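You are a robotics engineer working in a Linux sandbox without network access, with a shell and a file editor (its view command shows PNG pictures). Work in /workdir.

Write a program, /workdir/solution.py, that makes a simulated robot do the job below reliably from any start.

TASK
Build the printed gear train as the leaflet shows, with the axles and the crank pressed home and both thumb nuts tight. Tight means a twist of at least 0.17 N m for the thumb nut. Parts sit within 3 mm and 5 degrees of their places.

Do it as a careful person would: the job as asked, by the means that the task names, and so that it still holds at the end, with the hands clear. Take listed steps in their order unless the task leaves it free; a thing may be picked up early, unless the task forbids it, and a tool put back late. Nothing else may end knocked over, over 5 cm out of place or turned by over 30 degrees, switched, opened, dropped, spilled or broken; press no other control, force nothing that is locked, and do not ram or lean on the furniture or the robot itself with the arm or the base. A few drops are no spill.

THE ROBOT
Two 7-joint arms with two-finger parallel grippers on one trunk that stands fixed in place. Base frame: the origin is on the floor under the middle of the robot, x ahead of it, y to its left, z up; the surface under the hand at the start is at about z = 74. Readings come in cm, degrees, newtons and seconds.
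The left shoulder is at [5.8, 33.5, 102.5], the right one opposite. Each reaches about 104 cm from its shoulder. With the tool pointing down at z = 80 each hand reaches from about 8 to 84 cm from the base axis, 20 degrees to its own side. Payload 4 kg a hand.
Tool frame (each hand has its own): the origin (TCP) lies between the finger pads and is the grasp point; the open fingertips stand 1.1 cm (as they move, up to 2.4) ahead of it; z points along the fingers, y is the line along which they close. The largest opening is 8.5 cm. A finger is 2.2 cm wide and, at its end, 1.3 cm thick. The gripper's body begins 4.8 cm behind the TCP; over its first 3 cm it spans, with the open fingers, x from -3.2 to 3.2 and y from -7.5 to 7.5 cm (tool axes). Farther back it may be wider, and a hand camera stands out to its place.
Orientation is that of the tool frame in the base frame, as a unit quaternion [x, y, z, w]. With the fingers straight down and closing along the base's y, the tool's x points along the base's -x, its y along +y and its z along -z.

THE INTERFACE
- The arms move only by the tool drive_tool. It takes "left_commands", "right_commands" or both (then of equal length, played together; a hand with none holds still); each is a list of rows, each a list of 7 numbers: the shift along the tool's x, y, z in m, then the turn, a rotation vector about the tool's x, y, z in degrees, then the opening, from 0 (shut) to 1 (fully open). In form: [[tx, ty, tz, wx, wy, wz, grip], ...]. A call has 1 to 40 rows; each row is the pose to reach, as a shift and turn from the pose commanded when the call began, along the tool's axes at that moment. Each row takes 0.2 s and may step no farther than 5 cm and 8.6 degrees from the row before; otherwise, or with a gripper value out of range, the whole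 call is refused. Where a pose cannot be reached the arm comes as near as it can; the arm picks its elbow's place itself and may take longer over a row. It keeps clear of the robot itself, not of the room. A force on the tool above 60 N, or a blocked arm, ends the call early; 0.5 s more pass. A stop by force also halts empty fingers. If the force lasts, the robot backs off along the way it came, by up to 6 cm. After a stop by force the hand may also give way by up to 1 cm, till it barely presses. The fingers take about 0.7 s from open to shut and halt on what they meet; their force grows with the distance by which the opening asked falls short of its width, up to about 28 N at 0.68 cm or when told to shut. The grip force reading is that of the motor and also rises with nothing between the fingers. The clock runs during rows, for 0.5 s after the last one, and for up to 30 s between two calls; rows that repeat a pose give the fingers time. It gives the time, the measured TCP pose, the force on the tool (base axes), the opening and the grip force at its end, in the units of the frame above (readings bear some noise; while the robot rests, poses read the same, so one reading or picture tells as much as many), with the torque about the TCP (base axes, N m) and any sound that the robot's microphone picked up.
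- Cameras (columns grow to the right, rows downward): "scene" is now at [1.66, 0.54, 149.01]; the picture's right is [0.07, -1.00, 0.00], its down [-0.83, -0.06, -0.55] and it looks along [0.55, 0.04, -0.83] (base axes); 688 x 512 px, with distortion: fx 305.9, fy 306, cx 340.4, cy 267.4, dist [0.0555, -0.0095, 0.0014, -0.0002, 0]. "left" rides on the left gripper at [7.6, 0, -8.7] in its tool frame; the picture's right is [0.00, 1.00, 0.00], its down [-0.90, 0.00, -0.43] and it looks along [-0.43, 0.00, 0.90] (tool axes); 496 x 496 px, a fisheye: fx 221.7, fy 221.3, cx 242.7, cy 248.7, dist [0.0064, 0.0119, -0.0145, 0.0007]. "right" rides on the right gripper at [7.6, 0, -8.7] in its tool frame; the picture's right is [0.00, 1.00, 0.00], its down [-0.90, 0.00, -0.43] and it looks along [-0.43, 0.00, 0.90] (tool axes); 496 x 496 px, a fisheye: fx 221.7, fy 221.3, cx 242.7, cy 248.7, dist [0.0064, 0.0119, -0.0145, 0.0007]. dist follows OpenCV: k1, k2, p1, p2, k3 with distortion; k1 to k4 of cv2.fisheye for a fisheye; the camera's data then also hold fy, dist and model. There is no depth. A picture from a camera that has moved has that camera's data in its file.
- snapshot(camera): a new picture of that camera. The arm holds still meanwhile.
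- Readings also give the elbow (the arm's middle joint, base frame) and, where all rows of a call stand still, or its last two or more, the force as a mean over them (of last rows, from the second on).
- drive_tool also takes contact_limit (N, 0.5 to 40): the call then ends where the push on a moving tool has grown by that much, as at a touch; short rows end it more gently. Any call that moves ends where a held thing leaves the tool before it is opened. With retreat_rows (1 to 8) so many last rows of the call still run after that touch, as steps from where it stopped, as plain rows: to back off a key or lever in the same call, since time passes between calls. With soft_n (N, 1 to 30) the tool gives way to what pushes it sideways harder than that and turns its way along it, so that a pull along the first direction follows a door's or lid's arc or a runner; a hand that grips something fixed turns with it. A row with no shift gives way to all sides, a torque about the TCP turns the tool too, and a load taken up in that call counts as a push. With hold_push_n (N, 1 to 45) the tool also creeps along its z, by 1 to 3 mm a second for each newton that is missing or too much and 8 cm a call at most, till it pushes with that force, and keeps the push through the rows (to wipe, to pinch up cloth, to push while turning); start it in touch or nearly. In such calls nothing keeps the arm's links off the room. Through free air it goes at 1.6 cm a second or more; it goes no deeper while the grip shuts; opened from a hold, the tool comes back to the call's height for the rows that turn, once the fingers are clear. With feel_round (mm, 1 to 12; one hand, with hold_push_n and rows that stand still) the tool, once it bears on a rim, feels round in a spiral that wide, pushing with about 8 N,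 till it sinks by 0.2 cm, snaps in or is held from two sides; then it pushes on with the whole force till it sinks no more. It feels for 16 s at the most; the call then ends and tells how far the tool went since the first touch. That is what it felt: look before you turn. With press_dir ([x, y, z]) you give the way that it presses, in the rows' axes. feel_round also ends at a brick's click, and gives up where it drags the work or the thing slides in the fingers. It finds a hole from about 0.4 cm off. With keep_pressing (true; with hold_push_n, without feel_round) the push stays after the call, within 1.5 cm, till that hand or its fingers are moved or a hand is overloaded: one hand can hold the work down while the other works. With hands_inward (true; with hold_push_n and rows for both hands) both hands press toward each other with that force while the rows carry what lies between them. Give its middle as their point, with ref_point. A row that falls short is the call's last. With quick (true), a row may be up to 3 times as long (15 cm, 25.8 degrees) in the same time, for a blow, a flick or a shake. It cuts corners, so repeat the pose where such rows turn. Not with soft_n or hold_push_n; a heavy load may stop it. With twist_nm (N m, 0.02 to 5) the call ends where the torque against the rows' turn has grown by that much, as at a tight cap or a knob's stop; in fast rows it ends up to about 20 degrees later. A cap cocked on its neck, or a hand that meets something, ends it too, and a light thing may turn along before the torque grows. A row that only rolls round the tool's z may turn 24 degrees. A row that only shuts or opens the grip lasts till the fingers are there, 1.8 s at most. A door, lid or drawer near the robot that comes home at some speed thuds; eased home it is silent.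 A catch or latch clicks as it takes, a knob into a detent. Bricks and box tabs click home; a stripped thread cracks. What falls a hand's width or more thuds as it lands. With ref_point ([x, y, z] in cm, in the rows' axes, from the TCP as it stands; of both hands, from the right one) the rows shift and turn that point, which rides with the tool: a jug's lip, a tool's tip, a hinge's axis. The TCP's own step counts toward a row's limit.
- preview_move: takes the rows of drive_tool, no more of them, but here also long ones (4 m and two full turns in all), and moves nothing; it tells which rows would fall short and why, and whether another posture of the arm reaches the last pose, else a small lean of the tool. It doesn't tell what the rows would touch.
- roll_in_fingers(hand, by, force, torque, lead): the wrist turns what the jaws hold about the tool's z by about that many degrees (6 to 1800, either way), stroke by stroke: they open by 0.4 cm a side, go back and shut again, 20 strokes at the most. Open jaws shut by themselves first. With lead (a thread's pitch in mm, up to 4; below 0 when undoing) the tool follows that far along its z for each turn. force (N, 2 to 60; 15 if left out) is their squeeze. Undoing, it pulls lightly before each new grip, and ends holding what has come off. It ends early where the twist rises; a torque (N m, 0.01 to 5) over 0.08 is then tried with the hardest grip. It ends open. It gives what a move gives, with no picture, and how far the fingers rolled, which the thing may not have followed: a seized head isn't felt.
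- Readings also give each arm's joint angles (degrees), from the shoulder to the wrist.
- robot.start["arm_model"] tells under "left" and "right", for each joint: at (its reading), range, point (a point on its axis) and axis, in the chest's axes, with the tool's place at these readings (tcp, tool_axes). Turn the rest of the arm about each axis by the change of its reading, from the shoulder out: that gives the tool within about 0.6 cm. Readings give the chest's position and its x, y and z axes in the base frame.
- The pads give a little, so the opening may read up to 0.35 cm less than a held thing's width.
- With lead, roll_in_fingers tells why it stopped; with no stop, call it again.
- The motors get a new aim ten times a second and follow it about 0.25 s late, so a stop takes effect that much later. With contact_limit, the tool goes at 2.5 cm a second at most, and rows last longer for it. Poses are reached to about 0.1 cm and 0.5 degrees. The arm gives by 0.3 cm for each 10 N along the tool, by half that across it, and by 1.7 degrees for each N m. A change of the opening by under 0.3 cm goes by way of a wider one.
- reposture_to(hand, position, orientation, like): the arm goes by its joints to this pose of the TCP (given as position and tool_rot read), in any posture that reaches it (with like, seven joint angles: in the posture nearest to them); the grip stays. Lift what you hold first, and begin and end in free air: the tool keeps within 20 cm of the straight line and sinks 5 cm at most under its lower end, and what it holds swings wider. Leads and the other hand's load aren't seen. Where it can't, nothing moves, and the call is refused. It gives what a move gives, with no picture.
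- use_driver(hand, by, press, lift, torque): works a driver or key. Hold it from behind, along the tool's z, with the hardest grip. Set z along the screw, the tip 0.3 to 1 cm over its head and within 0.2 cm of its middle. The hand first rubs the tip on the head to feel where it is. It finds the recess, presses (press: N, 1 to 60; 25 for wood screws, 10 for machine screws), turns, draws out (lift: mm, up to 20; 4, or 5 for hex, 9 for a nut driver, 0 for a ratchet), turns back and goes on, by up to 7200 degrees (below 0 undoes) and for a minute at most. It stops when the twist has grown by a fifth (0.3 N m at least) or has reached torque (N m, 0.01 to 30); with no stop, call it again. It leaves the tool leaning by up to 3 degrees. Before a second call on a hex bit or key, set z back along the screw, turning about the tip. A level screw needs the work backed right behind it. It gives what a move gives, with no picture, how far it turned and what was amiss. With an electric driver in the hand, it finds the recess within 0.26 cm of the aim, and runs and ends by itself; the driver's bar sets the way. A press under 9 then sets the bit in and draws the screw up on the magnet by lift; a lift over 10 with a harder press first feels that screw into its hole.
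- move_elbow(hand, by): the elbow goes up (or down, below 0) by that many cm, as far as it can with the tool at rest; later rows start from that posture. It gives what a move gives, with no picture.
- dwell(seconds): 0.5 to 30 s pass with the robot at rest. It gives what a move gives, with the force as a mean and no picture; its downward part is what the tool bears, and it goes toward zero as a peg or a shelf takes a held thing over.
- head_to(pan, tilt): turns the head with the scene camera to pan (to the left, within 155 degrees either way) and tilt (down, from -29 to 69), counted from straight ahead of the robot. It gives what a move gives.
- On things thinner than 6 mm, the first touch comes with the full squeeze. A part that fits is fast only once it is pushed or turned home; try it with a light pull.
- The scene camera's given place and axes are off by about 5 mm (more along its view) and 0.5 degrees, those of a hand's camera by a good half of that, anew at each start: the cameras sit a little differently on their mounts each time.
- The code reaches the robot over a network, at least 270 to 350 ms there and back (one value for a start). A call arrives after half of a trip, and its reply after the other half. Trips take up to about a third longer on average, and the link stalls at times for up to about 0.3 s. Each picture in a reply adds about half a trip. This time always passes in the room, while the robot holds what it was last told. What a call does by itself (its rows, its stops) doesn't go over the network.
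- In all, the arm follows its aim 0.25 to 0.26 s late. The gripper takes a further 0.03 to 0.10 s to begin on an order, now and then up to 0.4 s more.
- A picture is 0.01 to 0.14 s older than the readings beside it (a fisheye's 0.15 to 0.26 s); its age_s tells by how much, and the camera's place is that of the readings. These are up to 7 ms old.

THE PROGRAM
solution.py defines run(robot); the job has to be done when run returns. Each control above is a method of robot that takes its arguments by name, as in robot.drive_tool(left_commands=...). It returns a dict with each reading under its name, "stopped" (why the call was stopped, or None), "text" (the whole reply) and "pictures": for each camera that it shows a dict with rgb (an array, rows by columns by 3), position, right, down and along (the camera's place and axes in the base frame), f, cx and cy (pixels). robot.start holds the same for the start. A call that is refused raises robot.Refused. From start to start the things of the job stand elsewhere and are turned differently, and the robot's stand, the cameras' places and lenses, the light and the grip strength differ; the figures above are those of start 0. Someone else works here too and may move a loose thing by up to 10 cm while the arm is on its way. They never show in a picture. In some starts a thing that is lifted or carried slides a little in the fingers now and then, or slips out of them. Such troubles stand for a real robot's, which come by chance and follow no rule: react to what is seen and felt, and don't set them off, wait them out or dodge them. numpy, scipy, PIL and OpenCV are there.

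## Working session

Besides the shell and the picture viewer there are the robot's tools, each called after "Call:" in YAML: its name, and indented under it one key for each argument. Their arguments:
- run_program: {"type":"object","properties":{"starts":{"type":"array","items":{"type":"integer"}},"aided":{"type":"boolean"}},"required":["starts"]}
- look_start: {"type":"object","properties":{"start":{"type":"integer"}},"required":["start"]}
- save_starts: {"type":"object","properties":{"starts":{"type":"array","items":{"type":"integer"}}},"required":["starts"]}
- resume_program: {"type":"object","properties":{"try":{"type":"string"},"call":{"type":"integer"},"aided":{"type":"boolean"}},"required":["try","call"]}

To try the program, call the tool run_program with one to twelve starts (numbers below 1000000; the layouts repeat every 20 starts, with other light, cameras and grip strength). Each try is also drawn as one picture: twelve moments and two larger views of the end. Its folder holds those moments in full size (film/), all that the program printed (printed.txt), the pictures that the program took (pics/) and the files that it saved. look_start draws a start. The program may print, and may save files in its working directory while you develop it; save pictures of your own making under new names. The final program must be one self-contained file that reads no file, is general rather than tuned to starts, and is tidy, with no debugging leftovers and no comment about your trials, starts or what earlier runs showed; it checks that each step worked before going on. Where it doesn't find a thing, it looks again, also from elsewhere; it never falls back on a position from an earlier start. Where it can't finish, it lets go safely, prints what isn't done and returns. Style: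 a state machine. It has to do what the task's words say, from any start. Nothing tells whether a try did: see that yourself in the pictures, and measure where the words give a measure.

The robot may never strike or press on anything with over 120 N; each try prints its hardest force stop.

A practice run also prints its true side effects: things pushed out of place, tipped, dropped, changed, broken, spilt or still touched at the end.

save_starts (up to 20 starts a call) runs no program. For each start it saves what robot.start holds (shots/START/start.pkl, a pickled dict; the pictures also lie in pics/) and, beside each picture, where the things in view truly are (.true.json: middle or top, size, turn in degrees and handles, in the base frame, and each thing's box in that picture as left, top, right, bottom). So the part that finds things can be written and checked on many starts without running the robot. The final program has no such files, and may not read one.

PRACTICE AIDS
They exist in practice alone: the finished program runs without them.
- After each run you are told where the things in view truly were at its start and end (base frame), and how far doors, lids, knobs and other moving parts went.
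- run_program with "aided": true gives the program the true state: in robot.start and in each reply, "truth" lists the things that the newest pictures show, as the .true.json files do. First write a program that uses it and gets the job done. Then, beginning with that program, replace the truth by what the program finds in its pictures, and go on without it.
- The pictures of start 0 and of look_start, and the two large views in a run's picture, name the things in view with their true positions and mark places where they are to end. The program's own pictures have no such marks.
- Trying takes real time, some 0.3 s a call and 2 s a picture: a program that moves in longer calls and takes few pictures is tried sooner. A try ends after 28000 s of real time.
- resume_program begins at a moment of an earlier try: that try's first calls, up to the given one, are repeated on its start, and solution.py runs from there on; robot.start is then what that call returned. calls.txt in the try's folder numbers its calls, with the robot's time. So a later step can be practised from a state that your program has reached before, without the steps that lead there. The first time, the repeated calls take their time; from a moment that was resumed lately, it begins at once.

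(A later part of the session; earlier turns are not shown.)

```bash
cd /workdir; cat src/70_job.py
```

```text
NUT_TORQUE, TIGHT = 0.25, 0.17
PATIENCE = 14


class Job:
    """The state machine. Each state is a method that returns the next state."""

    def __init__(self, robot):
        self.robot, self.bench = robot, Bench()
        self.hands = [Hand(robot, "left"), Hand(robot, "right")]
        self.hand, self.calibrated = self.hands[0], False
        self.part = self.grasp = self.held = self.trouble = None
        self.tried, self.setbacks, self.surveys = [], 0, 0

    def run(self):
        state = self.prepare
        while state:
            try:
                state = state()
            except (Trouble, self.robot.Refused) as trouble:
                state = self.note(trouble)

    def note(self, trouble):
        print(f"Setback: {trouble}.")
        self.trouble, self.setbacks = trouble, self.setbacks + 1
        return self.recover if self.setbacks <= PATIENCE else self.give_up

    # Moving and looking

    def planner(self):
        return Planner(self.bench, self.hands, self.part)

    def go(self, goal):
        self.hand.travel(self.planner().way(self.hand, goal, self.held if self.hand.holding else None))

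    def rise(self, level=TRAVEL):
        if self.hand.aim[2] < level - 0.3:
            self.hand.shift(UP * (level - self.hand.aim[2]), 1.5)

    def park(self, hand):
        self.hand = hand
        if np.linalg.norm(hand.aim - hand.parking.p) > 2:
            self.go(hand.parking)
            if np.abs(hand.reading("joint angles") - hand.PARKED_JOINTS).max() > 20:
                hand.take_posture()

    def use(self, hand):
        self.park(self.hands[1 - self.hands.index(hand)])
        self.hand = hand

    def look_from(self, poses):
        """A picture from the first of the poses that the hand can get to, in a list; empty if there is none."""
        hand, planner = self.hand, self.planner()
        for pose in poses:
            if hand.strain(pose) + 9 * planner.crowding(pose, hand.opening) < 9:
                try:
                    self.go(pose)
                except OutOfReach:
                    hand.adopt()
                return [hand.look()]
        return []

    def look_down_on(self, point, beyond=0.0):
        """A picture from as nearly over the point as the hand can get, or from a little short of it."""
        rotation = self.grasp.tool.r
        upright = facing(self.hand.split(rotation)[1])
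        poses = [Pose(at(point - share * r.apply(CAMERA_IN_TOOL + [beyond, 0, 0]), TRAVEL + lift), r)
                 for lift in (0, 5) for share in (1, 0.7, 0.4, 0) for r in (upright, rotation)]
        views = self.look_from(poses)
        if not views:
            raise Absent(f"the {self.part.name} cannot be looked at")
        return views

    def look_around(self, point):
        """Slanting pictures of a point from as many sides as the hand can get to."""
        hand, views = self.hand, []
        yaws = hand.side * np.arange(10, 290, 90)
        hand.opening = hand.FULL_OPENING
        for yaw in yaws if hand.side * hand.split(hand.turn)[1] < 145 else yaws[::-1]:
            rotations = [facing(yaw, pitch) for pitch in (15, 0, -15)]
            views += self.look_from(Pose(at(point + r.apply([2, 0, -7]), TRAVEL + lift), r) for lift in (0, 3) for r in rotations)
        return views

    def look_with_both(self, poses_of):
        views = []
        for hand in sorted(self.hands, key=lambda hand: hand is not self.hand):
            self.use(hand)
            hand.opening = hand.FULL_OPENING
            for pose in poses_of(hand):
                views += self.look_from([pose])
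        return views

    def plan(self):
        self.grasp = self.planner().best_grasp(self.part.pose, self.tried)
        if self.grasp is None:
            raise Absent(f"no hand reaches the {self.part.name}")
        self.use(self.grasp.hand)
        self.hand.opening = self.grasp.hold.width + GAP

    def hover(self):
        """Holds the open fingers just over the part."""
        tool, part = self.grasp.tool, self.part
        clearance = part.pose(part.points)[:, 2].max() + 1.2 - tool(gripper_points(round(self.hand.opening, 1)))[:, 2].min()
        pose = Pose(tool.p + UP * clearance, tool.r)
        if np.linalg.norm(pose.p - self.hand.aim) > 0.5 or (pose.r * self.hand.turn.inv()).magnitude() > 0.05:
            self.go(pose)
        return pose

    def close_on(self, tool):
        """Lowers the open fingers to this pose and grips the part."""
        hand, width = self.hand, self.grasp.hold.width
        stopped = hand.follow([(Pose(tool.p + 0.5 * UP, tool.r), 0.5), (tool, 0.2)], contact_limit=4)
        if stopped and hand.position[2] > tool.p[2] + 0.3:
            raise Lost(f"the fingers met something beside the {self.part.name}")
        hand.set_opening(0)
        if abs(hand.width - width) > 0.35:
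            raise Lost(f"the fingers did not close on the {self.part.name}")
        hand.holding = self.part.handled = True

    def lift_clear(self):
        """Lifts the held part a little, or off the post that it is on, without tugging. Returns whether it came."""
        hand, points = self.hand, self.hand.pose(self.held(self.part.points))
        planner = self.planner()
        level = hand.aim[2] + np.clip(planner.overlap(planner.near, points) + 0.4, 1.3, 6.5)
        for _ in range(3):
            if not hand.shift(UP * (level - hand.aim[2]), 0.4, contact_limit=6):
                return True
        return False

    def let_go(self):
        self.hand.set_opening(self.grasp.hold.width + 1.1)
        self.rise(TRAVEL + 2.5 * (self.part.kind == "crank"))

    def raised(self, by, turn=0.0, aside=(0, 0)):
        """The tool's pose with the part so far above its seat, turned about its axis and shifted aside."""
        seat = self.bench.base * self.part.seat
        return seat * Pose(at(aside, by), spin(turn)) * seat.inverse() * self.goal

    def gap(self):
        """How far the held part still is from its seat."""
        return float(self.hand.position[2] - self.goal.p[2])

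    def mouth(self):
        """How far the part is from its seat when it meets its post."""
        return self.part.entry - self.part.seat.p[2]

    def stir(self, top, bottom, radius, turn=0.0):
        """Lowers the part a little in a widening spiral, so that posts find their holes."""
        share, angle = np.arange(1, 41) / 40, np.arange(40) * np.pi / 4
        width = np.minimum(np.minimum(1.0, 1.15 * share), 8 * (1 - share))
        self.hand.play([self.raised(top + (bottom - top) * t, turn * w * np.sin(0.37 * a), radius * w * np.array([np.cos(a), np.sin(a)]))
                        for t, a, w in zip(share, angle, width)])

    # Finding and taking

    def prepare(self):
        for hand in self.hands:
            hand.take_posture()
        return self.survey

    def survey(self):
        """Looks over the whole table and finds the base, the rack and the parts that are still loose."""
        bench, aside = self.bench, (0, 5, -5)[self.surveys % 3]
        self.surveys += 1

        def row(hand, x):
            return [Pose((x, hand.side * (y - aside), 96), facing(hand.side * 20, 8)) for y in (35, 12)]

        def round_base(hand):
            turns = [(hand.side * yaw, pitch) for yaw, pitch in ((20, 22), (20, 0), (110, 0), (200, 0), (200, -22))]
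            return [Pose(at(bench.base.p + facing(yaw).apply([0.3 * pitch, 0, 0]) - facing(yaw, pitch).apply(CAMERA_IN_TOOL), 89),
                         facing(yaw, pitch)) for yaw, pitch in (turns[1::2] if self.calibrated else turns)]

        views = []
        if self.part and self.part.handled:
            self.part.last_place = self.part.pose(self.part.middle) if self.part.pose else self.part.last_place
            views += self.look_around(self.part.last_place)
        views += self.look_with_both(lambda hand: row(hand, 45))
        guess = bench.find_base(views)
        bench.base = bench.base or guess
        views += self.look_with_both(lambda hand: row(hand, min(bench.base.p[0] + 21, 68)) + round_base(hand))
        if not self.calibrated:
            base, agreeing = calibrate(self.hands, views, bench.BASE_RIM, bench.base)
            bench.base, self.calibrated = Pose(at(base.p, TABLE), base.r), agreeing > 0.75
            if not self.calibrated:
                bench.base = None
                raise Lost("the pictures of the base do not agree")
        bench.follow_base(views, [guess])
        bench.find_loose(views)
        return self.choose

    def choose(self):
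        """Takes the next step of the leaflet."""
        part = next((part for part in self.bench.parts if not part.fitted), None)
        if part is None:
            return self.finish
        if part is not self.part:
            self.part, self.tried, self.setbacks = part, [], 0
        if part.entered:
            return self.resume
        if part.pose is None:
            raise Lost(f"the {part.name} is nowhere to be seen")
        return self.find

    def find(self):
        """Looks at the part from close by to learn exactly how it stands."""
        part = self.part
        self.plan()
        if part.kind == "bridge":
            return self.find_bridge
        if part.kind == "axle":
            return self.find_axle if part.pose.tilt < 4 else self.find_fallen_axle
        standing = part.pose.tilt < 4 and abs(part.pose.p[2] - TABLE) < 0.1
        return self.find_standing if standing and not self.tried else self.inspect

    def find_axle(self):
        part = self.part
        top = part.pose(2 * part.middle)
        tops = axle_tops(self.look_down_on(top, 1.5), top, 1.5)
        if not tops:
            part.handled = True
            raise Lost(f"{part.name} does not stand where it was")
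        part.pose = Pose(tops[0][0] - 2 * part.middle)
        return self.pick

    def find_fallen_axle(self):
        part = self.part
        point = part.pose(part.middle)
        found = self.bench.stray_axles(part, self.look_down_on(point) + self.look_around(point), point, 4.5)
        pose, score = max(found, key=lambda match: match[1], default=(None, 0.0))
        if score < 0.52:
            raise Absent(f"{part.name} does not lie where it was taken to be")
        part.pose = pose
        return self.find if pose.tilt < 4 else self.pick

    def find_bridge(self):
        part = self.part
        views = self.look_down_on(part.pose([4, 0, 0])) + self.look_down_on(part.pose([AXLE_X[0], 0, 0]))
        part.pose = self.bench.measure_bridge(views + (self.look_around(part.pose.p) if part.handled else []), part.pose)
        return self.pick

    def find_standing(self):
        bench, part = self.bench, self.part
        views = self.look_down_on(part.pose(part.middle))
        pose, overlap = bench.match(part, views, part.pose(part.middle))
        if overlap < 0.45:
            raise Absent(f"the {part.name} is not where it was")
        part.pose = pose
        if overlap < 0.75 or pose.tilt > 4:
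            return self.inspect
        self.plan()
        self.hover()
        views.append(self.hand.look())
        sliding = [X, Y] if part.round else [X, Y, YAW]
        free, overlaps = fit_outline(views, part, pose, sliding + [Z], reach=0.3)
        if overlaps[1] < 0.3:
            raise Lost(f"the {part.name} has moved")
        if min(overlaps) < 0.75 or abs(free.p[2] - TABLE) > 0.25:
            return self.inspect
        part.pose = fit_outline(views, part, pose, sliding, reach=0.2)[0]
        return self.pick

    def inspect(self):
        """Looks from all sides at a part that may lie, lean, or sit on its post."""
        bench, part = self.bench, self.part
        point = part.pose(part.middle)
        pose, overlap = bench.examine(part, self.look_down_on(point) + self.look_around(point), point)
        offset = pose(part.middle) - (bench.base * part.seat)(part.middle)
        on_post = np.linalg.norm(offset[:2]) < 0.45 and min(pose.tilt, 180 - pose.tilt * part.reversible) < 15
        if overlap < (0.45 if on_post else 0.62 if part.handled and np.linalg.norm(offset) < 18 else 0.72):
            raise Absent(f"the {part.name} is not where it was taken to be")
        part.pose = pose
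        if on_post:
            part.entered = part.kind in ("nut", "crank") and offset[2] < self.mouth() - 0.3
            part.fitted = not part.entered and abs(offset[2]) < (0.8 if part.kind == "spacer" else 0.42)
        return self.choose if part.entered or part.fitted else self.pick

    def pick(self):
        self.plan()
        hand, part, grasp = self.hand, self.part, self.grasp
        self.tried.append(grasp)
        hand.settle(self.hover(), 0.13)
        self.close_on(grasp.tool)
        self.held = hand.pose.inverse() * grasp.tool * grasp.held
        self.held = Pose(self.held.p * [1, 0, 1] + grasp.held.p * [0, 1, 0], grasp.held.r)
        if not self.lift_clear():
            hand.holding = False
            raise Lost(f"the {part.name} does not come free")
        return self.offer if grasp.direct else self.set_down

    def set_down(self):
        """Stands the part on a free place, from where it can be taken in a better way."""
        hand, part = self.hand, self.part
        pose = self.planner().rest_for(self.grasp, self.held)
        tool = pose * self.held.inverse()
        self.go(Pose(tool.p + part.leeway * UP, tool.r))
        hand.follow([(Pose(tool.p - 0.8 * UP, tool.r), 0.1)], contact_limit=2)
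        place = hand.pose(self.held(part.middle))
        part.pose = part.resting(place, spin(pose.yaw) if self.grasp.rights else pose.r)
        self.tried = [self.grasp] * (self.grasp.tilt_left > 1)
        self.let_go()
        return self.survey if self.grasp.direct else self.find

    # Fitting

    def offer(self):
        """Carries the part to the base, measures both once more, and holds it just over its place."""
        bench, hand, part = self.bench, self.hand, self.part
        self.goal = self.planner().over_seat(hand, self.held)[1]
        self.go(self.raised(self.mouth() + part.leeway))
        if abs(hand.width - self.grasp.hold.width) > 0.35:
            raise Slid(f"the {part.name} has turned in the fingers")
        view = hand.look()
        self.held = bench.in_hand(part, view, self.held)
        bench.follow_base([view.without([(view.tool * self.held)(solid) for solid in part.solids])])
        self.goal = self.planner().over_seat(hand, self.held)[1]
        if hand.follow([(self.raised(self.mouth() + 0.5), 0.22)], contact_limit=4) and self.gap() > self.mouth() + 0.55:
            raise Slid(f"the {part.name} has slid down in the fingers")
        hand.settle(self.raised(self.mouth() + 0.5))
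        return self.lay_bridge if part.kind == "bridge" else self.enter

    def enter(self):
        """Lowers the part onto its post or into its hole, feeling for the way if it lands on the rim."""
        hand, part, mouth = self.hand, self.part, self.mouth()
        hand.follow([(self.raised(0.3 if part.kind == "nut" else mouth - 0.45), 0.1)], contact_limit=2.5)
        if part.pressed or self.gap() > mouth - 0.33:
            hand.stay(4, hold_push_n=17 if part.pressed else 3 if part.kind == "gear" else 5, feel_round=4)
        if self.gap() > mouth - 0.33 and not hand.snapped:
            raise Trouble(f"the {part.name} does not go in")
        part.entered = part.pressed or part.kind == "nut"
        if part.pressed:
            return self.check if hand.snapped and abs(self.gap()) < 0.3 else self.press
        return self.screw if part.kind == "nut" else self.lower

    def lower(self):
        """Slides the part down its post. A gear that lands on teeth is lifted and turned a little."""
        hand, gear, turn = self.hand, self.part.kind == "gear", 0.0
        above = 1.15 if gear else 0.5
        for _ in range(3):
            if self.gap() > above + 0.1 and hand.follow([(self.raised(above), 0.35)], contact_limit=5):
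                self.stir(self.gap() - 0.05, self.gap() - 0.2, 0.14)
        for next_turn in (9.0, 4.5, -4.5, 6.7, 2.2, -2.2, -6.7, 0.0):
            if self.gap() > 0.12:
                legs = [(self.raised(level, turn), pace) for level, pace in ((0.6, 0.07), (-0.2, 0.13)) if level < self.gap()]
                hand.follow(legs, contact_limit=2.8)
            if not gear or not 0.35 < self.gap() < 1.25:
                break
            hand.follow([(self.raised(1.2, turn), 0.1)], contact_limit=4.5)
            if self.gap() < 1.0:
                break
            hand.follow([(self.raised(1.2, next_turn), 0.3)])
            turn = next_turn
        return self.check

    def lay_bridge(self):
        """Works the bridge over the studs and the pinion, and then over the axles."""
        hand, mouth = self.hand, self.mouth()
        hand.follow([(self.raised(mouth - 0.4), 0.05)], contact_limit=2)
        level = min(self.gap(), mouth + 0.15)
        for attempt in range(4):
            self.stir(level - 0.1 - 0.05 * attempt, level - 0.3 - 0.05 * attempt, 0.2 + 0.06 * attempt, 0.3 * attempt)
            hand.follow([(self.raised(level - 0.5), 0.05)])
            hand.stay(3)
            if np.linalg.norm(hand.moment[:2]) < 0.12 and hand.force[2] < 1.5:
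                break
        for attempt in range(6):
            hand.follow([(self.raised(-0.2), 0.08)], contact_limit=3)
            if self.gap() < 0.42:
                return self.check
            level, push = self.gap(), 0.08 * (attempt % 3)
            self.stir(level - 0.1 - push, level - 0.3 - push, 0.22 + 0.02 * attempt)
            if self.gap() > level - 0.3:
                hand.follow([(self.raised(level + 0.3), 0.1)])
        raise Trouble("the bridge does not go down over the axles")

    def resume(self):
        """Goes back to a part that is on its place but not home yet."""
        part = self.part
        part.pose = self.bench.base * part.seat
        self.plan()
        self.goal = self.grasp.tool
        self.hover()
        return self.screw if part.kind == "nut" else self.press

    def press(self):
        """Presses a part that has entered home with the closed fingertips."""
        hand, part = self.hand, self.part
        top = self.bench.base(part.seat.p + UP * part.painted[0][:, 2].max()) + UP * tip_length(0)
        self.let_go()
        hand.set_opening(0)
        hand.follow([(Pose(top + 1.8 * UP, hand.turn), 0.6)], contact_limit=4)
        hand.follow([(Pose(top - 0.3 * UP, hand.turn), 0.15)], contact_limit=3)
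        hand.stay(8, hold_push_n=30)
        short = hand.position[2] - top[2]
        self.rise(TRAVEL + 2.5)
        if abs(short) > 0.25:
            part.entered = short > 0 and self.setbacks % 3 < 2
            raise Trouble(f"the {part.name} does not go home")
        return self.check

    def screw(self):
        """Runs the thumb nut down its stud till it bears."""
        hand = self.hand
        for _ in range(8):
            if not hand.holding:
                hand.follow([(self.raised(0.2), 0.2)], contact_limit=4)
            stopped = hand.roll(720, NUT_TORQUE)
            if stopped and "torque" in stopped:
                return self.tighten
            if stopped:
                break
        self.part.entered = False
        raise Misplaced(f"the {self.part.name} does not run down")

    def tighten(self):
        """Turns the nut on with the hardest grip and measures the twist that it bears."""
        hand, twists = self.hand, []
        for _ in range(3):
            hand.follow([(self.raised(0.1), 0.2)], contact_limit=4)
            hand.set_opening(0)
            for _ in range(9):
                hand.play([Pose(hand.aim, spin(-turn) * hand.turn) for turn in np.linspace(1.75, 7.0, 4)])
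                twists.append(hand.moment[2])
                if len(twists) > 5 and sorted(twists)[-3] > TIGHT and np.mean(twists[-6:]) > 0.6 * TIGHT:
                    self.twists = twists
                    return self.check
            hand.set_opening(3.5)
        raise Trouble(f"the {self.part.name} does not come tight")

    def check(self):
        """Lets go and looks whether the part sits on its seat."""
        bench, hand, part = self.bench, self.hand, self.part
        self.let_go()
        part.pose, part.entered = bench.base * part.seat, False
        if part.kind != "axle":
            view = hand.look()
            bench.follow_base([view.without([part.pose(solid) for solid in part.solids])])
            if not bench.is_seated(part, view):
                raise Misplaced(f"the {part.name} is not on its seat")
        part.fitted = True
        for axle in bench.of_kind("axle")[1:]:
            if hand.tugged and axle is not part and axle.seat.p[0] == part.seat.p[0] and part.entry == AXLE_TOP:
                axle.fitted, axle.entered = False, True
        hand.tugged = False
        return self.choose

    # Setbacks and the end

    def recover(self):
        """Draws the hand back and decides where to go on."""
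        hand, part, trouble = self.hand, self.part, self.trouble
        if hand.holding:
            self.lift_clear()
            retry = self.grasp.direct and self.setbacks % 3 and not isinstance(trouble, (Slid, Lost))
            return self.offer if retry else self.set_down
        if isinstance(trouble, Absent) or type(trouble) is Lost and part and part.kind == "axle" and part.pose:
            self.bench.dismissed.append((part.kind, part.pose(part.middle)))
        if isinstance(trouble, Slipped):
            part.pose, part.entered = part.resting(hand.position, part.pose.r), False
        else:
            hand.set_opening(max(hand.width, self.grasp.hold.width if self.grasp else 0) + 1.1)
        self.rise()
        return self.inspect if isinstance(trouble, Misplaced) and part.kind != "bridge" else self.survey

    def leave_here(self):
        self.hand.shift(UP * (TABLE - self.hand.aim[2]), 0.3, contact_limit=2)
        self.let_go()

    def clear_hands(self):
        for hand in sorted(self.hands, key=lambda hand: hand is not self.hand):
            with suppress(Trouble, self.robot.Refused):
                self.park(hand)

    def give_up(self):
        """Puts down what is held, clears the hands and tells what is left to do."""
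        for step in (self.set_down, self.leave_here):
            if self.hand.holding:
                with suppress(Trouble, self.robot.Refused):
                    step()
        self.clear_hands()
        print("Not done:", ", ".join(part.name for part in self.bench.parts if not part.fitted))

    def finish(self):
        self.clear_hands()
        print("The gear train is built.")


def run(robot):
    Job(robot).run()
```

```bash
cd /workdir; cat src/10_head.py src/15_shapes.py src/20_view.py src/25_parts.py
```

```text
import copy
from contextlib import suppress
from functools import lru_cache
from itertools import chain, permutations, product
from typing import NamedTuple

import cv2
import numpy as np
from scipy.ndimage import gaussian_filter1d, maximum_filter1d
from scipy.optimize import least_squares
from scipy.spatial.transform import Rotation as Rot

UP = np.array([0.0, 0.0, 1.0])
DOWN = Rot.from_quat([0, 1, 0, 0])
OVER = Rot.from_quat([1, 0, 0, 0])
CAMERA_IN_TOOL = np.array([7.6, 0.0, -8.7])


def spin(degrees):
    return Rot.from_euler("z", degrees, degrees=True)


def facing(yaw, pitch=0.0):
    """Tool orientation: fingers down, turned by yaw, then leant toward the camera's side by pitch."""
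    return spin(yaw) * Rot.from_euler("y", -pitch, degrees=True) * DOWN


def swing(a, b):
    """The least rotation that takes the direction a to the direction b."""
    axis = np.cross(a, b)
    size = np.linalg.norm(axis)
    if size < 1e-9:
        return Rot.from_rotvec([0.0 if np.dot(a, b) > 0 else np.pi, 0, 0])
    return Rot.from_rotvec(axis / size * np.arctan2(size, np.dot(a, b)))


def bearing(v):
    return float(np.degrees(np.arctan2(v[1], v[0])))


def wrap(degrees):
    return (degrees + 180.0) % 360.0 - 180.0


def at(point, z):
    return np.array([point[0], point[1], z], float)


def tip_length(width):
    """How far the fingertips stand ahead of the TCP at this opening."""
    return float(np.sqrt(5.71 ** 2 - (width / 2 - 0.49) ** 2) - 3.27)


class Trouble(Exception):
    """A step did not work out."""


class Lost(Trouble):
    """A part is not where it was thought to be."""


class Absent(Lost):
    """A close look does not show the part at the place that it was given."""


class Slipped(Lost):
    """The held part has left the fingers."""


class Slid(Trouble):
    """The held part has shifted in the fingers."""


class Misplaced(Trouble):
    """A part that was let go is not on its seat."""


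class OutOfReach(Trouble):
    """The arm fell short of a pose."""


class Pose:
    """A place and an orientation."""

    def __init__(self, p, r=Rot.identity()):
        self.p, self.r = np.array(p, float), r

    def __call__(self, points):
        return np.asarray(points, float) @ self.r.as_matrix().T + self.p

    def __mul__(self, other):
        return Pose(self(other.p), self.r * other.r)

    def inverse(self):
        back = self.r.inv()
        return Pose(-back.apply(self.p), back)

    def nudged(self, twist, pivot=(0, 0, 0)):
        """Shifted by twist[:3] and turned by twist[3:] (degrees) about a point of its own."""
        turn, centre = Rot.from_rotvec(twist[3:], degrees=True), self(pivot)
        return Pose(centre + twist[:3] + turn.apply(self.p - centre), turn * self.r)

    axis = property(lambda self: self.r.apply(UP))
    tilt = property(lambda self: float(np.degrees(np.arccos(np.clip(self.axis[2], -1, 1)))))
    yaw = property(lambda self: bearing(self.r.apply([1, 0, 0])))


def box(low, high, count=2):
    """A grid of points that fills a box."""
    axes = [np.linspace(a, b, n) for a, b, n in zip(low, high, np.broadcast_to(count, 3))]
    return np.stack(np.meshgrid(*axes), -1).reshape(-1, 3)


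def circle(radius, z=0.0, x=0.0, count=24):
    angle = np.arange(count) * 2 * np.pi / count
    return np.column_stack([x + radius * np.cos(angle), radius * np.sin(angle), np.full(count, float(z))])


def rod(radius, bottom, top, x=0.0):
    return np.vstack([circle(radius, bottom, x), circle(radius, top, x)])


def gripper_boxes(width):
    """The gripper as boxes in the tool frame: fingers, their links, body, wrist and camera."""
    half, tip = width / 2, tip_length(width)
    boxes = []
    for side in (1, -1):
        boxes += [((-1.1, side * half, tip - 3.8), (1.1, side * (half + 1.35), tip)),
                  ((-1.4, side * (half + 0.3), tip - 5.5), (1.4, side * (half + 3.0), tip - 3.0)),
                  ((-1.9, side * 1.3, -6.0), (1.9, side * min(7.5, half + 4.0), tip - 5.0))]
    return boxes + [((-3.2, -5.5, -8.0), (3.2, 5.5, -4.8)),
                    ((-4.6, -4.6, -30.0), (4.6, 4.6, -9.0)),
                    ((4.0, -2.2, -12.5), (10.0, 2.2, -7.6))]


class View:
    """A picture from a hand's fisheye camera, together with that camera."""

    def __init__(self, picture, hand):
        self.rgb = np.asarray(picture["rgb"], np.uint8)
        self.hand = hand
        self.dist = np.array(picture["dist"], float)
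        self.focal = np.array([picture["f"], picture["fy"]], float)
        self.centre = np.array([picture["cx"], picture["cy"]], float)
        self.given = (np.array(picture["position"], float),
                      np.array([picture["right"], picture["down"], picture["along"]], float))
        self.tool = hand.pose
        self.remount(hand.mount)
        self.valid = self.clear_area(hand.width)
        self.grey = self.grey_level()

    def remount(self, mount):
        """Applies a correction of the camera's seat: a shift and a turn in the camera's own axes."""
        origin, axes = self.given
        self.origin = origin - self.hand.bias + mount[:3] @ axes
        self.axes = Rot.from_rotvec(mount[3:], degrees=True).as_matrix().T @ axes

    def project(self, points):
        q, k = (np.asarray(points, float) - self.origin) @ self.axes.T, self.dist
        r = np.hypot(q[..., 0], q[..., 1]) + 1e-12
        angle = np.minimum(np.arctan2(r, q[..., 2]), 1.4)
        t = angle * angle
        scale = angle * (1 + t * (k[0] + t * (k[1] + t * (k[2] + t * k[3])))) / r
        return self.centre + self.focal * q[..., :2] * scale[..., None]

    def clear_area(self, width):
        """The pixels that are inside the lens's circle and not covered by the gripper."""
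        rows, columns = self.rgb.shape[:2]
        valid = cv2.circle(np.zeros((rows, columns), np.uint8), (columns // 2, rows // 2), rows // 2 - 8, 1, -1)
        half, tip = width / 2, tip_length(width)
        covers = [((-3.2, y, -8.0), (3.2, y + 4, -6.0)) for y in range(-18, 18, 4)]
        for side in (1, -1):
            covers += [((-1.1, side * half, tip - 4.0), (1.0, side * (half + 1.5), tip - 0.1)),
                       ((-1.1, side * half, tip - 7.0), (1.3, side * (half + 4.5), tip - 3.0)),
                       ((-1.1, side * (half + 3), -8.0), (2.0, side * 14, tip - 5.0))]
        for low, high in covers:
            corners = self.project(self.tool(box(low, high, 3)))
            cv2.fillConvexPoly(valid, cv2.convexHull(np.round(corners).astype(np.int32)), 0)
        return cv2.erode(valid, np.ones((3, 3), np.uint8)) > 0

    def grey_level(self):
        """The colour that the grey table has in this picture."""
        pixels = self.rgb[::3, ::3][self.valid[::3, ::3]].astype(np.float32)
        top = pixels.max(1)
        pale = pixels[(top > 95) & (top < 250) & (top - pixels.min(1) < 0.33 * top)]
        return np.median(pale, 0) if len(pale) > 50 else np.full(3, 180, np.float32)

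    def without(self, solids):
        """The same view with the pixels that these solids cover left out."""
        covered = np.zeros(self.valid.shape, np.uint8)
        for solid in solids:
            cv2.fillConvexPoly(covered, cv2.convexHull(np.round(self.project(solid)).astype(np.int32)), 1)
        view = copy.copy(self)
        view.valid = self.valid & (cv2.dilate(covered, np.ones((5, 5), np.uint8)) == 0)
        return view

    def sees(self, points):
        uv = np.clip(np.round(self.project(points)), 0, np.subtract(self.valid.shape[::-1], 1)).astype(int)
        return self.valid[uv[..., 1], uv[..., 0]]

    def balanced(self, window=np.s_[:, :]):
        """Colours in units of the table's grey."""
        return self.rgb[window].astype(np.float32) / self.grey

    def sample(self, uv, image=None):
        uv = np.asarray(uv, np.float32)
        return cv2.remap(self.balanced() if image is None else image, uv[..., 0], uv[..., 1], cv2.INTER_CUBIC)

    def pixel_size(self, point):
        return float(np.linalg.norm(point - self.origin) / self.focal[0])


TABLE = 74.0
PLATE, AXLE_TOP, STUD_TOP = 1.95, 6.75, 7.9
AXLE_X = [(i - 2) * 3.75 for i in range(5)]
STUD_X = [-12.0, 12.0]


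class Hold(NamedTuple):
    """Where the fingers can hold a part: their tips `height` above its underside and at `x` along it,
    closing across it within `slack` degrees."""

    width: float
    height: float
    x: float = 0.0
    slack: float = 90.0
    for_fitting: bool = True


class Part:
    """A part, modelled about the middle of its underside, with its seat on the base and its present pose.

    It goes down on (or, an axle, into) something whose top is `entry` above the table. It is carried with
    `leeway` under it, for it may slide in the fingers."""

    def __init__(self, kind, name, colour, painted, holds, x, z, entry, unpainted=(), middle=None):
        self.kind, self.name, self.colour, self.holds, self.entry = kind, name, colour, holds, entry
        self.painted, self.solids = painted, [*painted, *unpainted]
        self.seat = Pose([x, 0, z])
        self.points = np.vstack(self.solids)
        self.height = float(self.points[:, 2].max())
        self.middle = np.array(middle or UP * self.height / 2)
        self.radius = float(np.linalg.norm(self.points - self.middle, axis=1).max())
        self.round = kind not in ("bridge", "crank")
        self.reversible = kind in ("axle", "spacer", "pillar", "nut")
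        self.pressed = kind in ("axle", "crank")
        self.leeway = 2.0 if kind == "bridge" else float(np.clip(self.height - holds[0].height + 0.2, 1.3, 4.5))
        self.pose = self.last_place = None
        self.handled = self.entered = self.fitted = False

    def resting(self, xy, rotation):
        """The pose in which it rests on the table, turned this way, with its middle over xy."""
        pose = Pose(at(xy, 0) - at(rotation.apply(self.middle), 0), rotation)
        return Pose(pose.p + UP * (TABLE - pose(self.points)[:, 2].min()), rotation)


def parts_in_order():
    """The parts in the leaflet's order."""
    def tube(kind, name, colour, height, grip, x, entry):
        return Part(kind, name, colour, [rod(0.8, 0, height)], [Hold(1.6, grip)], x, PLATE, entry)

    def double_gear(colour, i):
        return Part("gear", f"{colour} gear", colour, [rod(2.52, 0, 0.8), rod(1.3, 0.8, 1.8)],
                    [Hold(2.92, 1.0), Hold(5.4, 0.15, for_fitting=False)], AXLE_X[i], PLATE + 0.9 * (i - 1), AXLE_TOP)

    return [
        *(Part("axle", f"axle {i + 1}", "steel", [rod(0.4, 0, 5.8)],
               [Hold(0.8, 1.5), Hold(0.8, 0.4, for_fitting=False), Hold(0.8, 4.0, for_fitting=False)], x, 0.95, PLATE)
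          for i, x in enumerate(AXLE_X)),
        tube("spacer", "green spacer", "green", 0.9, 0.15, AXLE_X[2], AXLE_TOP),
        tube("spacer", "blue spacer", "blue", 1.8, 0.4, AXLE_X[3], AXLE_TOP),
        tube("spacer", "purple spacer", "purple", 2.7, 0.8, AXLE_X[4], AXLE_TOP),
        Part("pinion", "pinion", "red", [rod(1.3, 0, 0.9), rod(0.7, 0, 6.0)], [Hold(1.41, 2.6)],
             AXLE_X[0], PLATE, AXLE_TOP),
        double_gear("yellow", 1), double_gear("green", 2), double_gear("blue", 3),
        Part("gear", "output gear", "purple", [rod(2.52, 0, 0.8), rod(0.9, 0.8, 1.0)], [Hold(5.4, 0.15)],
             AXLE_X[4], PLATE + 2.7, AXLE_TOP),
        *(tube("pillar", f"pillar {i + 1}", "black", 3.8, 1.5, x, STUD_TOP) for i, x in enumerate(STUD_X)),
        Part("bridge", "bridge", "orange", [box((x, -1.1, 0), (x + 2.62, 1.1, 0.8)) for x in np.arange(-13.1, 13, 2.62)],
             [Hold(2.2, -0.15, x, slack=1) for x in (0.0, -1.9, 1.9)], 0.0, PLATE + 3.8, STUD_TOP),
        *(Part("nut", f"thumb nut {i + 1}", "black", [rod(1.14, 0, 1.2)], [Hold(2.35, 0.25)], x, PLATE + 4.6, STUD_TOP)
          for i, x in enumerate(STUD_X)),
        Part("crank", "crank", "red", [rod(1.18, 0, 1.75), box((0, -0.7, 1.3), (3.6, 0.7, 1.7))],
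             [Hold(2.4, 0.3, slack=16), Hold(0.85, 2.1, 3.0, for_fitting=False)], AXLE_X[0], PLATE + 4.9, PLATE + 6.0,
             unpainted=[rod(0.42, 1.7, 3.7, 3.0)], middle=(0.5, 0, 1.0))]
```

```bash
cd /workdir; cat src/30_fit.py
```

```text
HUES = {"red": (-25, 13, 0.33), "orange": (15, 29.3, 0.4), "yellow": (41, 65, 0.42),
        "green": (85, 150, 0.27), "blue": (195, 238, 0.3), "purple": (245, 295, 0.27)}
X, Y, Z, ROLL, PITCH, YAW = np.eye(6)


def paint(colours, name):
    """How surely each pixel has the named colour, from 0 to 1."""
    hue, saturation, value = np.moveaxis(cv2.cvtColor(np.maximum(colours, 0), cv2.COLOR_RGB2HSV), -1, 0)
    if name == "black":
        lit = float(np.clip(np.percentile(value, 70), 0.65, 1.0))
        return np.clip((0.66 - value / lit) / 0.2, 0, 1) * (saturation * value < np.where(hue < 60, 0.2, 0.11))
    low, high, edge = HUES[name]
    not_wood = np.clip(4 * orangeness(colours) - 1.6, 0, 1) if name == "orange" else 1
    return np.clip(saturation / edge - 0.5, 0, 1) * ((hue - low) % 360 < high - low) * (value > 0.12) * not_wood


def blurred(image, sigma):
    return cv2.GaussianBlur(image, (0, 0), sigma)


def shifted(image, by):
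    return cv2.warpAffine(image, np.column_stack([np.eye(2), by]), image.shape[1::-1])


class Patch:
    """The piece of a picture around a part, for comparing the part's outline with a model's."""

    FINE = 4

    def __init__(self, view, colour, points, margin):
        self.view = view
        pixel = view.pixel_size(points.mean(0))
        uv, pad = view.project(points), margin / pixel + 3
        limit = view.valid.shape[::-1]
        self.corner = np.clip(uv.min(0) - pad, 0, np.subtract(limit, 2)).astype(int)
        end = np.clip(uv.max(0) + pad, self.corner + 2, limit).astype(int)
        window = np.s_[self.corner[1]:end[1], self.corner[0]:end[0]]
        self.valid = view.valid[window].astype(np.float32)
        self.seen = paint(view.balanced(window), colour).astype(np.float32) * self.valid
        contours = cv2.findContours((self.seen > 0.5).astype(np.uint8), cv2.RETR_EXTERNAL, cv2.CHAIN_APPROX_SIMPLE)[0]
        filled = cv2.drawContours(np.zeros(self.seen.shape, np.uint8), contours, -1, 1, -1)
        self.seen = np.maximum(self.seen, cv2.erode(filled, np.ones((3, 3), np.uint8)))
        self.blobs = cv2.connectedComponents(filled)[1]
        self.band = cv2.getStructuringElement(cv2.MORPH_ELLIPSE, (2 * int(0.6 / pixel + 0.5) + 1,) * 2)

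    def draw(self, solids, pose):
        rows, columns = self.seen.shape
        canvas = np.zeros((rows * self.FINE, columns * self.FINE), np.uint8)
        for solid in solids:
            uv = ((self.view.project(pose(solid)) - self.corner + 0.5) * self.FINE - 0.5) * 16
            cv2.fillConvexPoly(canvas, cv2.convexHull(np.round(uv).astype(np.int32)), 255, cv2.LINE_8, 4)
        return cv2.resize(canvas, (columns, rows), interpolation=cv2.INTER_AREA) * self.valid / 255

    def overlap(self, solids, pose):
        """Intersection over union of the model's outline and, close around it, the blobs that it touches."""
        model = self.draw(solids, pose) > 0.5
        seen = np.isin(self.blobs, np.setdiff1d(self.blobs[model], [0])) & (cv2.dilate(model * np.uint8(1), self.band) > 0)
        return float((model & seen).sum() / max((model | seen).sum(), 1))


def fit_outline(views, part, pose, freedoms, spread=None, reach=0.6):
    """Moves a part's model along the given freedoms till its outline matches the pictures.

    Returns the pose and the overlap in each view."""
    freedoms = np.array(freedoms, float)
    patches = [Patch(view, part.colour, pose(part.points), reach + 0.6) for view in views]
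    pixel = np.mean([view.pixel_size(pose(part.middle)) for view in views])
    units = np.where(np.abs(freedoms[:, :3]).any(1), pixel, np.degrees(pixel / part.radius))
    stiffness = (units / spread) ** 2 * 0.6 if spread is not None else np.zeros(len(units))
    x = np.zeros(len(units))

    def placed(values):
        return pose.nudged((values * units) @ freedoms, part.middle)

    def misfit(values, sigma):
        model = placed(values)
        return np.concatenate([blurred(p.draw(part.painted, model) - p.seen, sigma).ravel() for p in patches])

    sigma = max(1.0, 0.6 * reach / pixel)
    while True:
        for _ in range(3):
            error, probe = misfit(x, sigma), 0.5 * sigma
            slopes = np.array([misfit(x + probe * e, sigma) - misfit(x - probe * e, sigma)
                               for e in np.eye(len(x))]) / (2 * probe)
            normal = slopes @ slopes.T
            normal += np.diag(stiffness + 0.002 * normal.trace() / len(x) + 1e-6)
            step = np.clip(np.linalg.solve(normal, -slopes @ error - stiffness * x), -2 * sigma, 2 * sigma)
            x += step
            if np.abs(step).max() < 0.08 * sigma:
                break
        if sigma <= 1.0:
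            return placed(x), [p.overlap(part.painted, placed(x)) for p in patches]
        sigma = max(1.0, sigma / 2)


class Rim:
    """Points on the edges of a flat face, with normals that point into the face."""

    def __init__(self, length, width, z, holes):
        along, across = np.linspace(-0.47, 0.47, 36), np.linspace(-0.4, 0.4, 10)
        points, normals = [], []
        for s in (1, -1):
            points += [np.column_stack([along * length, 0 * along + s * width / 2, 0 * along + z]),
                       np.column_stack([0 * across + s * length / 2, across * width, 0 * across + z])]
            normals += [np.tile([0, -s, 0], (36, 1)), np.tile([-s, 0, 0], (10, 1))]
        self.outer = 92
        for x, radius in holes:
            points.append(circle(radius, z, x, 18))
            normals.append(circle(1.0, 0, 0, 18))
        self.points, self.normals = np.vstack(points), np.vstack(normals).astype(float)

    def measure(self, view, pose, shade, reach):
        """Where the picture shows these edges: which ones, their pixels and their normals in the picture."""
        points, normals = pose(self.points), pose.r.apply(self.normals)
        uv = view.project(points)
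        tangent = view.project(points + 0.01 * np.cross(normals, pose.axis)) - uv
        n = tangent[:, ::-1] * [-1, 1] / np.linalg.norm(tangent, axis=1)[:, None]
        n *= np.sign(((view.project(points + 0.01 * normals) - uv) * n).sum(1))[:, None]
        span = max(1.5, reach / view.pixel_size(pose.p)) + 2
        offsets = np.arange(-span, span + 0.01, 0.25)
        profiles = shade(view.sample(uv[:, None] + offsets[:, None] * n[:, None]))
        rise, offsets = gaussian_filter1d(profiles, 2.5, axis=1, order=1)[:, 7:-7] * 4, offsets[7:-7]
        peak = np.clip(rise.argmax(1), 1, len(offsets) - 2)
        before, top, after = (rise[np.arange(len(peak)), peak + d] for d in (-1, 0, 1))
        shift = offsets[peak] + 0.125 * (before - after) / np.minimum(before - 2 * top + after, -1e-6)
        sharp = ((view.origin - points) * normals).sum(1) > 0
        sharp[self.outer:] |= shade is brightness
        good = (top > before) & (top > after) & (top > 0.045) & sharp & view.sees(points)
        return good, (uv + shift[:, None] * n)[good], n[good]

    def misfit(self, view, pose, measured):
        good, uv, n = measured
        return ((view.project(pose(self.points[good])) - uv) * n).sum(1)

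    def fit(self, views, pose, shade, freedoms, reaches, spread=3.0):
        """Returns the pose that matches the edges and how many edge points agree with it."""
        freedoms, x = np.array(freedoms, float), np.zeros(len(freedoms))
        for reach in reaches:
            found = [self.measure(view, pose.nudged(x @ freedoms), shade, reach) for view in views]

            def residuals(values):
                moved = pose.nudged(values @ freedoms)
                return np.concatenate([self.misfit(v, moved, m) for v, m in zip(views, found)] + [0.3 * values / spread])

            result = least_squares(residuals, x, loss="cauchy", f_scale=max(0.3, 2 * reach), max_nfev=15)
            x = result.x
        return pose.nudged(x @ freedoms), int((np.abs(result.fun[:-len(x)]) < 0.6).sum())


def brightness(colours):
    return colours.mean(-1)


def orangeness(colours):
    return 1.6 * (colours[..., 0] - colours[..., 1])


def bridge_paint(colours):
    return paint(colours, "orange")


def whiteness(colours):
    return np.clip(colours.min(-1) - 0.55, 0, 0.75)


def oddness(colours):
    """1 where a picture shows something other than the bare table."""
    smooth = blurred(colours, 1.0)
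    value = smooth.max(-1)
    slope = np.hypot(*np.gradient(np.log(value + 0.05)))
    return (value - smooth.min(-1) > 0.25 * value) | (value < 0.5) | (slope > 0.03)


def calibrate(hands, views, rim, base):
    """Finds how the cameras really sit on the hands from views of the base from all round.

    Returns the base's pose and the share of edge points that agree with it."""
    x = np.concatenate([hand.mount for hand in hands] + [np.zeros(4)])
    spread = np.array(([0.4] * 3 + [0.5] * 3) * len(hands) + [3.0, 3.0, 0.15, 5.0])
    terms = [np.hstack([np.eye(3)[:, :2]] + [view.tool.r.as_matrix() * (view.hand is hand) for hand in hands])
             for view in views]
    offsets = np.concatenate([view.given[0] - view.tool(CAMERA_IN_TOOL) for view in views])
    bias = np.linalg.solve(sum(t.T @ t for t in terms) + 0.05 * np.eye(terms[0].shape[1]), np.vstack(terms).T @ offsets)
    for hand in hands:
        hand.bias = at(bias, 0)

    def settle(values):
        for view in views:
            view.remount(values[6 * hands.index(view.hand):][:6])
        return base.nudged(values[-4:] @ np.array([X, Y, Z, YAW]))

    for reach in (1.0, 0.6, 0.35, 0.2, 0.12):
        pose = settle(x)
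        found = [rim.measure(view, pose, brightness, reach) for view in views]

        def residuals(values):
            moved = settle(values)
            return np.concatenate([rim.misfit(v, moved, m) for v, m in zip(views, found)] + [0.3 * values / spread])

        result = least_squares(residuals, x, loss="cauchy", f_scale=max(0.3, 2 * reach), max_nfev=15)
        x = result.x
    for i, hand in enumerate(hands):
        hand.mount = x[6 * i:][:6]
    return settle(x), float(np.mean(np.abs(result.fun[:-len(x)]) < 0.6))


class Grid:
    """Square cells on a level above the table, for top views and for heights."""

    def __init__(self, cell, low, high):
        self.cell, self.low = cell, np.array(low, float)
        self.xy = np.stack(np.meshgrid(*(np.arange(a, b, cell) for a, b in zip(low, high)), indexing="ij"), -1)
        self.shape = self.xy.shape[:2]

    def level(self, z):
        return np.dstack([self.xy, np.full(self.shape, z)])

    def index(self, points):
        cells = np.round((np.asarray(points)[..., :2] - self.low) / self.cell).astype(int)
        return tuple(np.clip(cells[..., i], 0, self.shape[i] - 1) for i in (0, 1))

    def footprint(self, points):
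        mask = np.zeros(self.shape, np.uint8)
        corners = np.round((points[:, :2] - self.low)[:, ::-1] / self.cell * 16).astype(np.int32)
        return cv2.fillConvexPoly(mask, cv2.convexHull(corners), 1, cv2.LINE_8, 4) > 0

    def top_view(self, views, z, shade):
        """A shade of the level z seen from above, each cell taken from the nearest camera that sees it."""
        points = self.level(z)
        image, nearest = np.zeros(self.shape, np.float32), np.full(self.shape, np.inf)
        for view in views:
            distance = np.where(view.sees(points), np.linalg.norm(points - view.origin, axis=-1), np.inf)
            better = distance < nearest
            image[better] = view.sample(view.project(points), shade(view.balanced()).astype(np.float32))[better]
            nearest[better] = distance[better]
        return image

    def spots(self, image, radius):
        """The places where the image has a spot of about this radius."""
        size = radius / self.cell
        response = blurred(image, 0.6 * size) - blurred(image, 1.3 * size)
        window = np.ones((2 * int(1.5 * size) + 1,) * 2, np.uint8)
        return self.xy[(response == cv2.dilate(response, window)) & (response > 0.17)]

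    def find_bar(self, image, length, width, within=True):
        """How much the best bright bar of this size with its middle in the given cells stands out, its place and its yaw."""
        half = int((length / 2 + 2) / self.cell)
        u, v = np.mgrid[-half:half + 1, -half:half + 1] * self.cell
        best = (-1.0, None, 0.0)

        def attempt(yaw):
            c, s = np.cos(np.radians(yaw)), np.sin(np.radians(yaw))
            outside = np.maximum(np.abs(c * u + s * v) - length / 2, np.abs(c * v - s * u) - width / 2)
            inner, ring = (outside < 0) & (outside > -1.2), (outside > 0) & (outside < 0.9)
            kernel = (inner / inner.sum() - ring / ring.sum()).astype(np.float32)
            score = cv2.filter2D(image, -1, kernel, borderType=cv2.BORDER_CONSTANT) * within
            return float(score.max()), self.xy.reshape(-1, 2)[score.argmax()], yaw

        for yaws in (np.arange(-180, 0, 4.0), np.arange(-3, 3.1, 1.0)):
            best = max((attempt(best[2] + yaw) for yaw in yaws), key=lambda found: found[0])
        return best


def axle_tops(views, centre, reach, least=0.59):
    """The bright, dark-rimmed end faces of axles at the height of centre and within reach of it, nearest first,
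    each with its contrast."""
    grid = Grid(0.04, centre[:2] - reach - 0.6, centre[:2] + reach + 0.6)
    points, total, count = grid.level(centre[2]), 0.0, 0.0
    u, v = np.mgrid[-12:13, -12:13] * grid.cell
    r, sector = np.hypot(u, v), np.floor(np.arctan2(u, v) * 3 / np.pi) % 6
    masks = [r < 0.27] + [(r > 0.32) & (r < 0.42) & (sector == i) for i in range(6)]
    for view in views:
        image, seen = view.sample(view.project(points)).min(-1), view.sees(points)
        means = np.array([cv2.filter2D(image, -1, (mask / mask.sum()).astype(np.float32)) for mask in masks])
        contrast = means[0] - 0.5 * (means[1:].mean(0) + means[1:].max(0))
        total, count = total + seen * np.tanh(contrast / 0.25), count + seen
    score, distance = total / np.maximum(count, 0.7 * len(views)), np.linalg.norm(points - centre, axis=-1)
    peaks = (score == cv2.dilate(score, np.ones((21, 21), np.uint8))) & (score > least) & (distance < reach)
    return sorted(zip(points[peaks], score[peaks]), key=lambda top: np.linalg.norm(top[0] - centre))


class Shafts:
    """What pictures show of a steel axle that lies near a point: a bright streak, two edges and a glint at its raised end."""

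    LENGTH = 5.8
    ALONG = np.array([-0.2, -0.1, *np.linspace(0.05, 0.95, 9), 1.1, 1.2])
    WEIGHTS = np.where((ALONG > 0) & (ALONG < 1), 1 / 9, -0.15)

    def __init__(self, views, point):
        self.views, self.sharp = views, [self.evidence(view, 1 / view.pixel_size(point)) for view in views]
        self.rough = [np.array([cv2.dilate(image, np.ones((3, 3), np.uint8)) for image in maps]) for maps in self.sharp]

    @staticmethod
    def evidence(view, unit):
        """For each of twelve directions, how well a shaft fits each pixel, and last how well a glint does."""
        colours, maps = np.sqrt(blurred(view.balanced(), 0.6)), []
        grey = np.clip(2.7 - 10 * np.ptp(colours, axis=-1) / colours.max(-1).clip(0.1), 0, 1) * view.valid
        for angle in np.arange(12) * np.pi / 12:
            axes = unit * np.array([[np.cos(angle), -np.sin(angle)], [np.sin(angle), np.cos(angle)]])
            smooth = sum(shifted(colours, axes @ [along, 0]) for along in np.linspace(-0.3, 0.3, 5)) / 5
            a, b, middle, d, e = (shifted(smooth, axes @ [0, across]) for across in np.linspace(-0.55, 0.55, 5))
            streak = (middle - np.maximum(b, d)).min(-1)
            edges = np.minimum(np.abs(a - b).max(-1), np.abs(e - d).max(-1))
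            maps.append(grey * (np.clip(streak / 0.12, 0, 1) + np.clip(edges / 0.07, 0, 1)))
        around = np.max([shifted(colours[..., 2], unit * offset[:2]) for offset in circle(0.33, count=12)], axis=0)
        glint = cv2.dilate(grey * np.clip((colours[..., 2] - around) / 0.06, 0, 1), np.ones((3, 3), np.uint8))
        return np.array(maps + [glint], np.float32)

    def score(self, evidence, feet, tips, glint=0.4):
        """About 1 or more where there is an axle between these ends."""
        total, count, leaning = 0.0, 0.0, np.clip((tips - feet)[:, 2] / 2, 0, 1)
        for view, maps in zip(self.views, evidence):
            start = view.project(feet)
            span = view.project(tips) - start
            pixels = np.round(start[:, None] + self.ALONG[:, None] * span[:, None])
            u, v = np.clip(pixels, 0, np.subtract(view.valid.shape[::-1], 1)).astype(int).T
            direction = np.round(np.arctan2(span[:, 1], span[:, 0]) * 12 / np.pi).astype(int) % 12
            weight = np.clip(np.linalg.norm(span, axis=1) / 40, 0, 1) ** 2
            total += weight * (self.WEIGHTS @ maps[direction, v, u] + glint * leaning * maps[-1, v[-3], u[-3]])
            count += weight * view.valid[v[2:-2], u[2:-2]].mean(0)
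        return total / np.maximum(count + 0.5, 0.6 * len(self.views))

    def refined(self, foot, tip):
        """The best score near these ends, and the ends that have it."""
        ends, random = np.array([foot, tip]), np.random.default_rng(0)
        for spread in (0.3, 0.3, 0.2, 0.2, 0.12, 0.12, 0.08, 0.05):
            trials = ends + random.normal(0, spread, (400, 2, 3))
            halves = trials - trials.mean(1, keepdims=True)
            trials += halves * (0.5 * self.LENGTH / np.linalg.norm(halves, axis=-1, keepdims=True) - 1)
            scores = self.score(self.sharp, trials[:, 0], trials[:, 1], glint=0.0)
            ends = trials[np.argsort(-scores)[:16]].mean(0)
        return float(self.score(self.sharp, ends[:1], ends[1:])[0]), ends

    def search(self, feet):
        """Scores and ends of the likeliest axles that have their lower end at one of these points."""
        starts, found = [], []
        for slope, count in ((0, 48), (12, 48), (24, 44), (38, 36), (55, 24)):
            for yaw in np.arange(count) * 360 / count:
                tips = feet + Rot.from_euler("ZY", [yaw, -slope], degrees=True).apply([self.LENGTH, 0, 0])
                scores = self.score(self.rough, feet, tips)
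                starts += [(scores[i], feet[i], tips[i]) for i in np.argsort(-scores)[:3]]
        starts.sort(key=lambda start: -start[0])
        while starts and len(found) < 20:
            _, foot, tip = starts[0]
            found.append(self.refined(foot, tip))
            starts = [start for start in starts if np.abs([start[1] - foot, start[2] - tip]).max() > 0.9]
        return found
```

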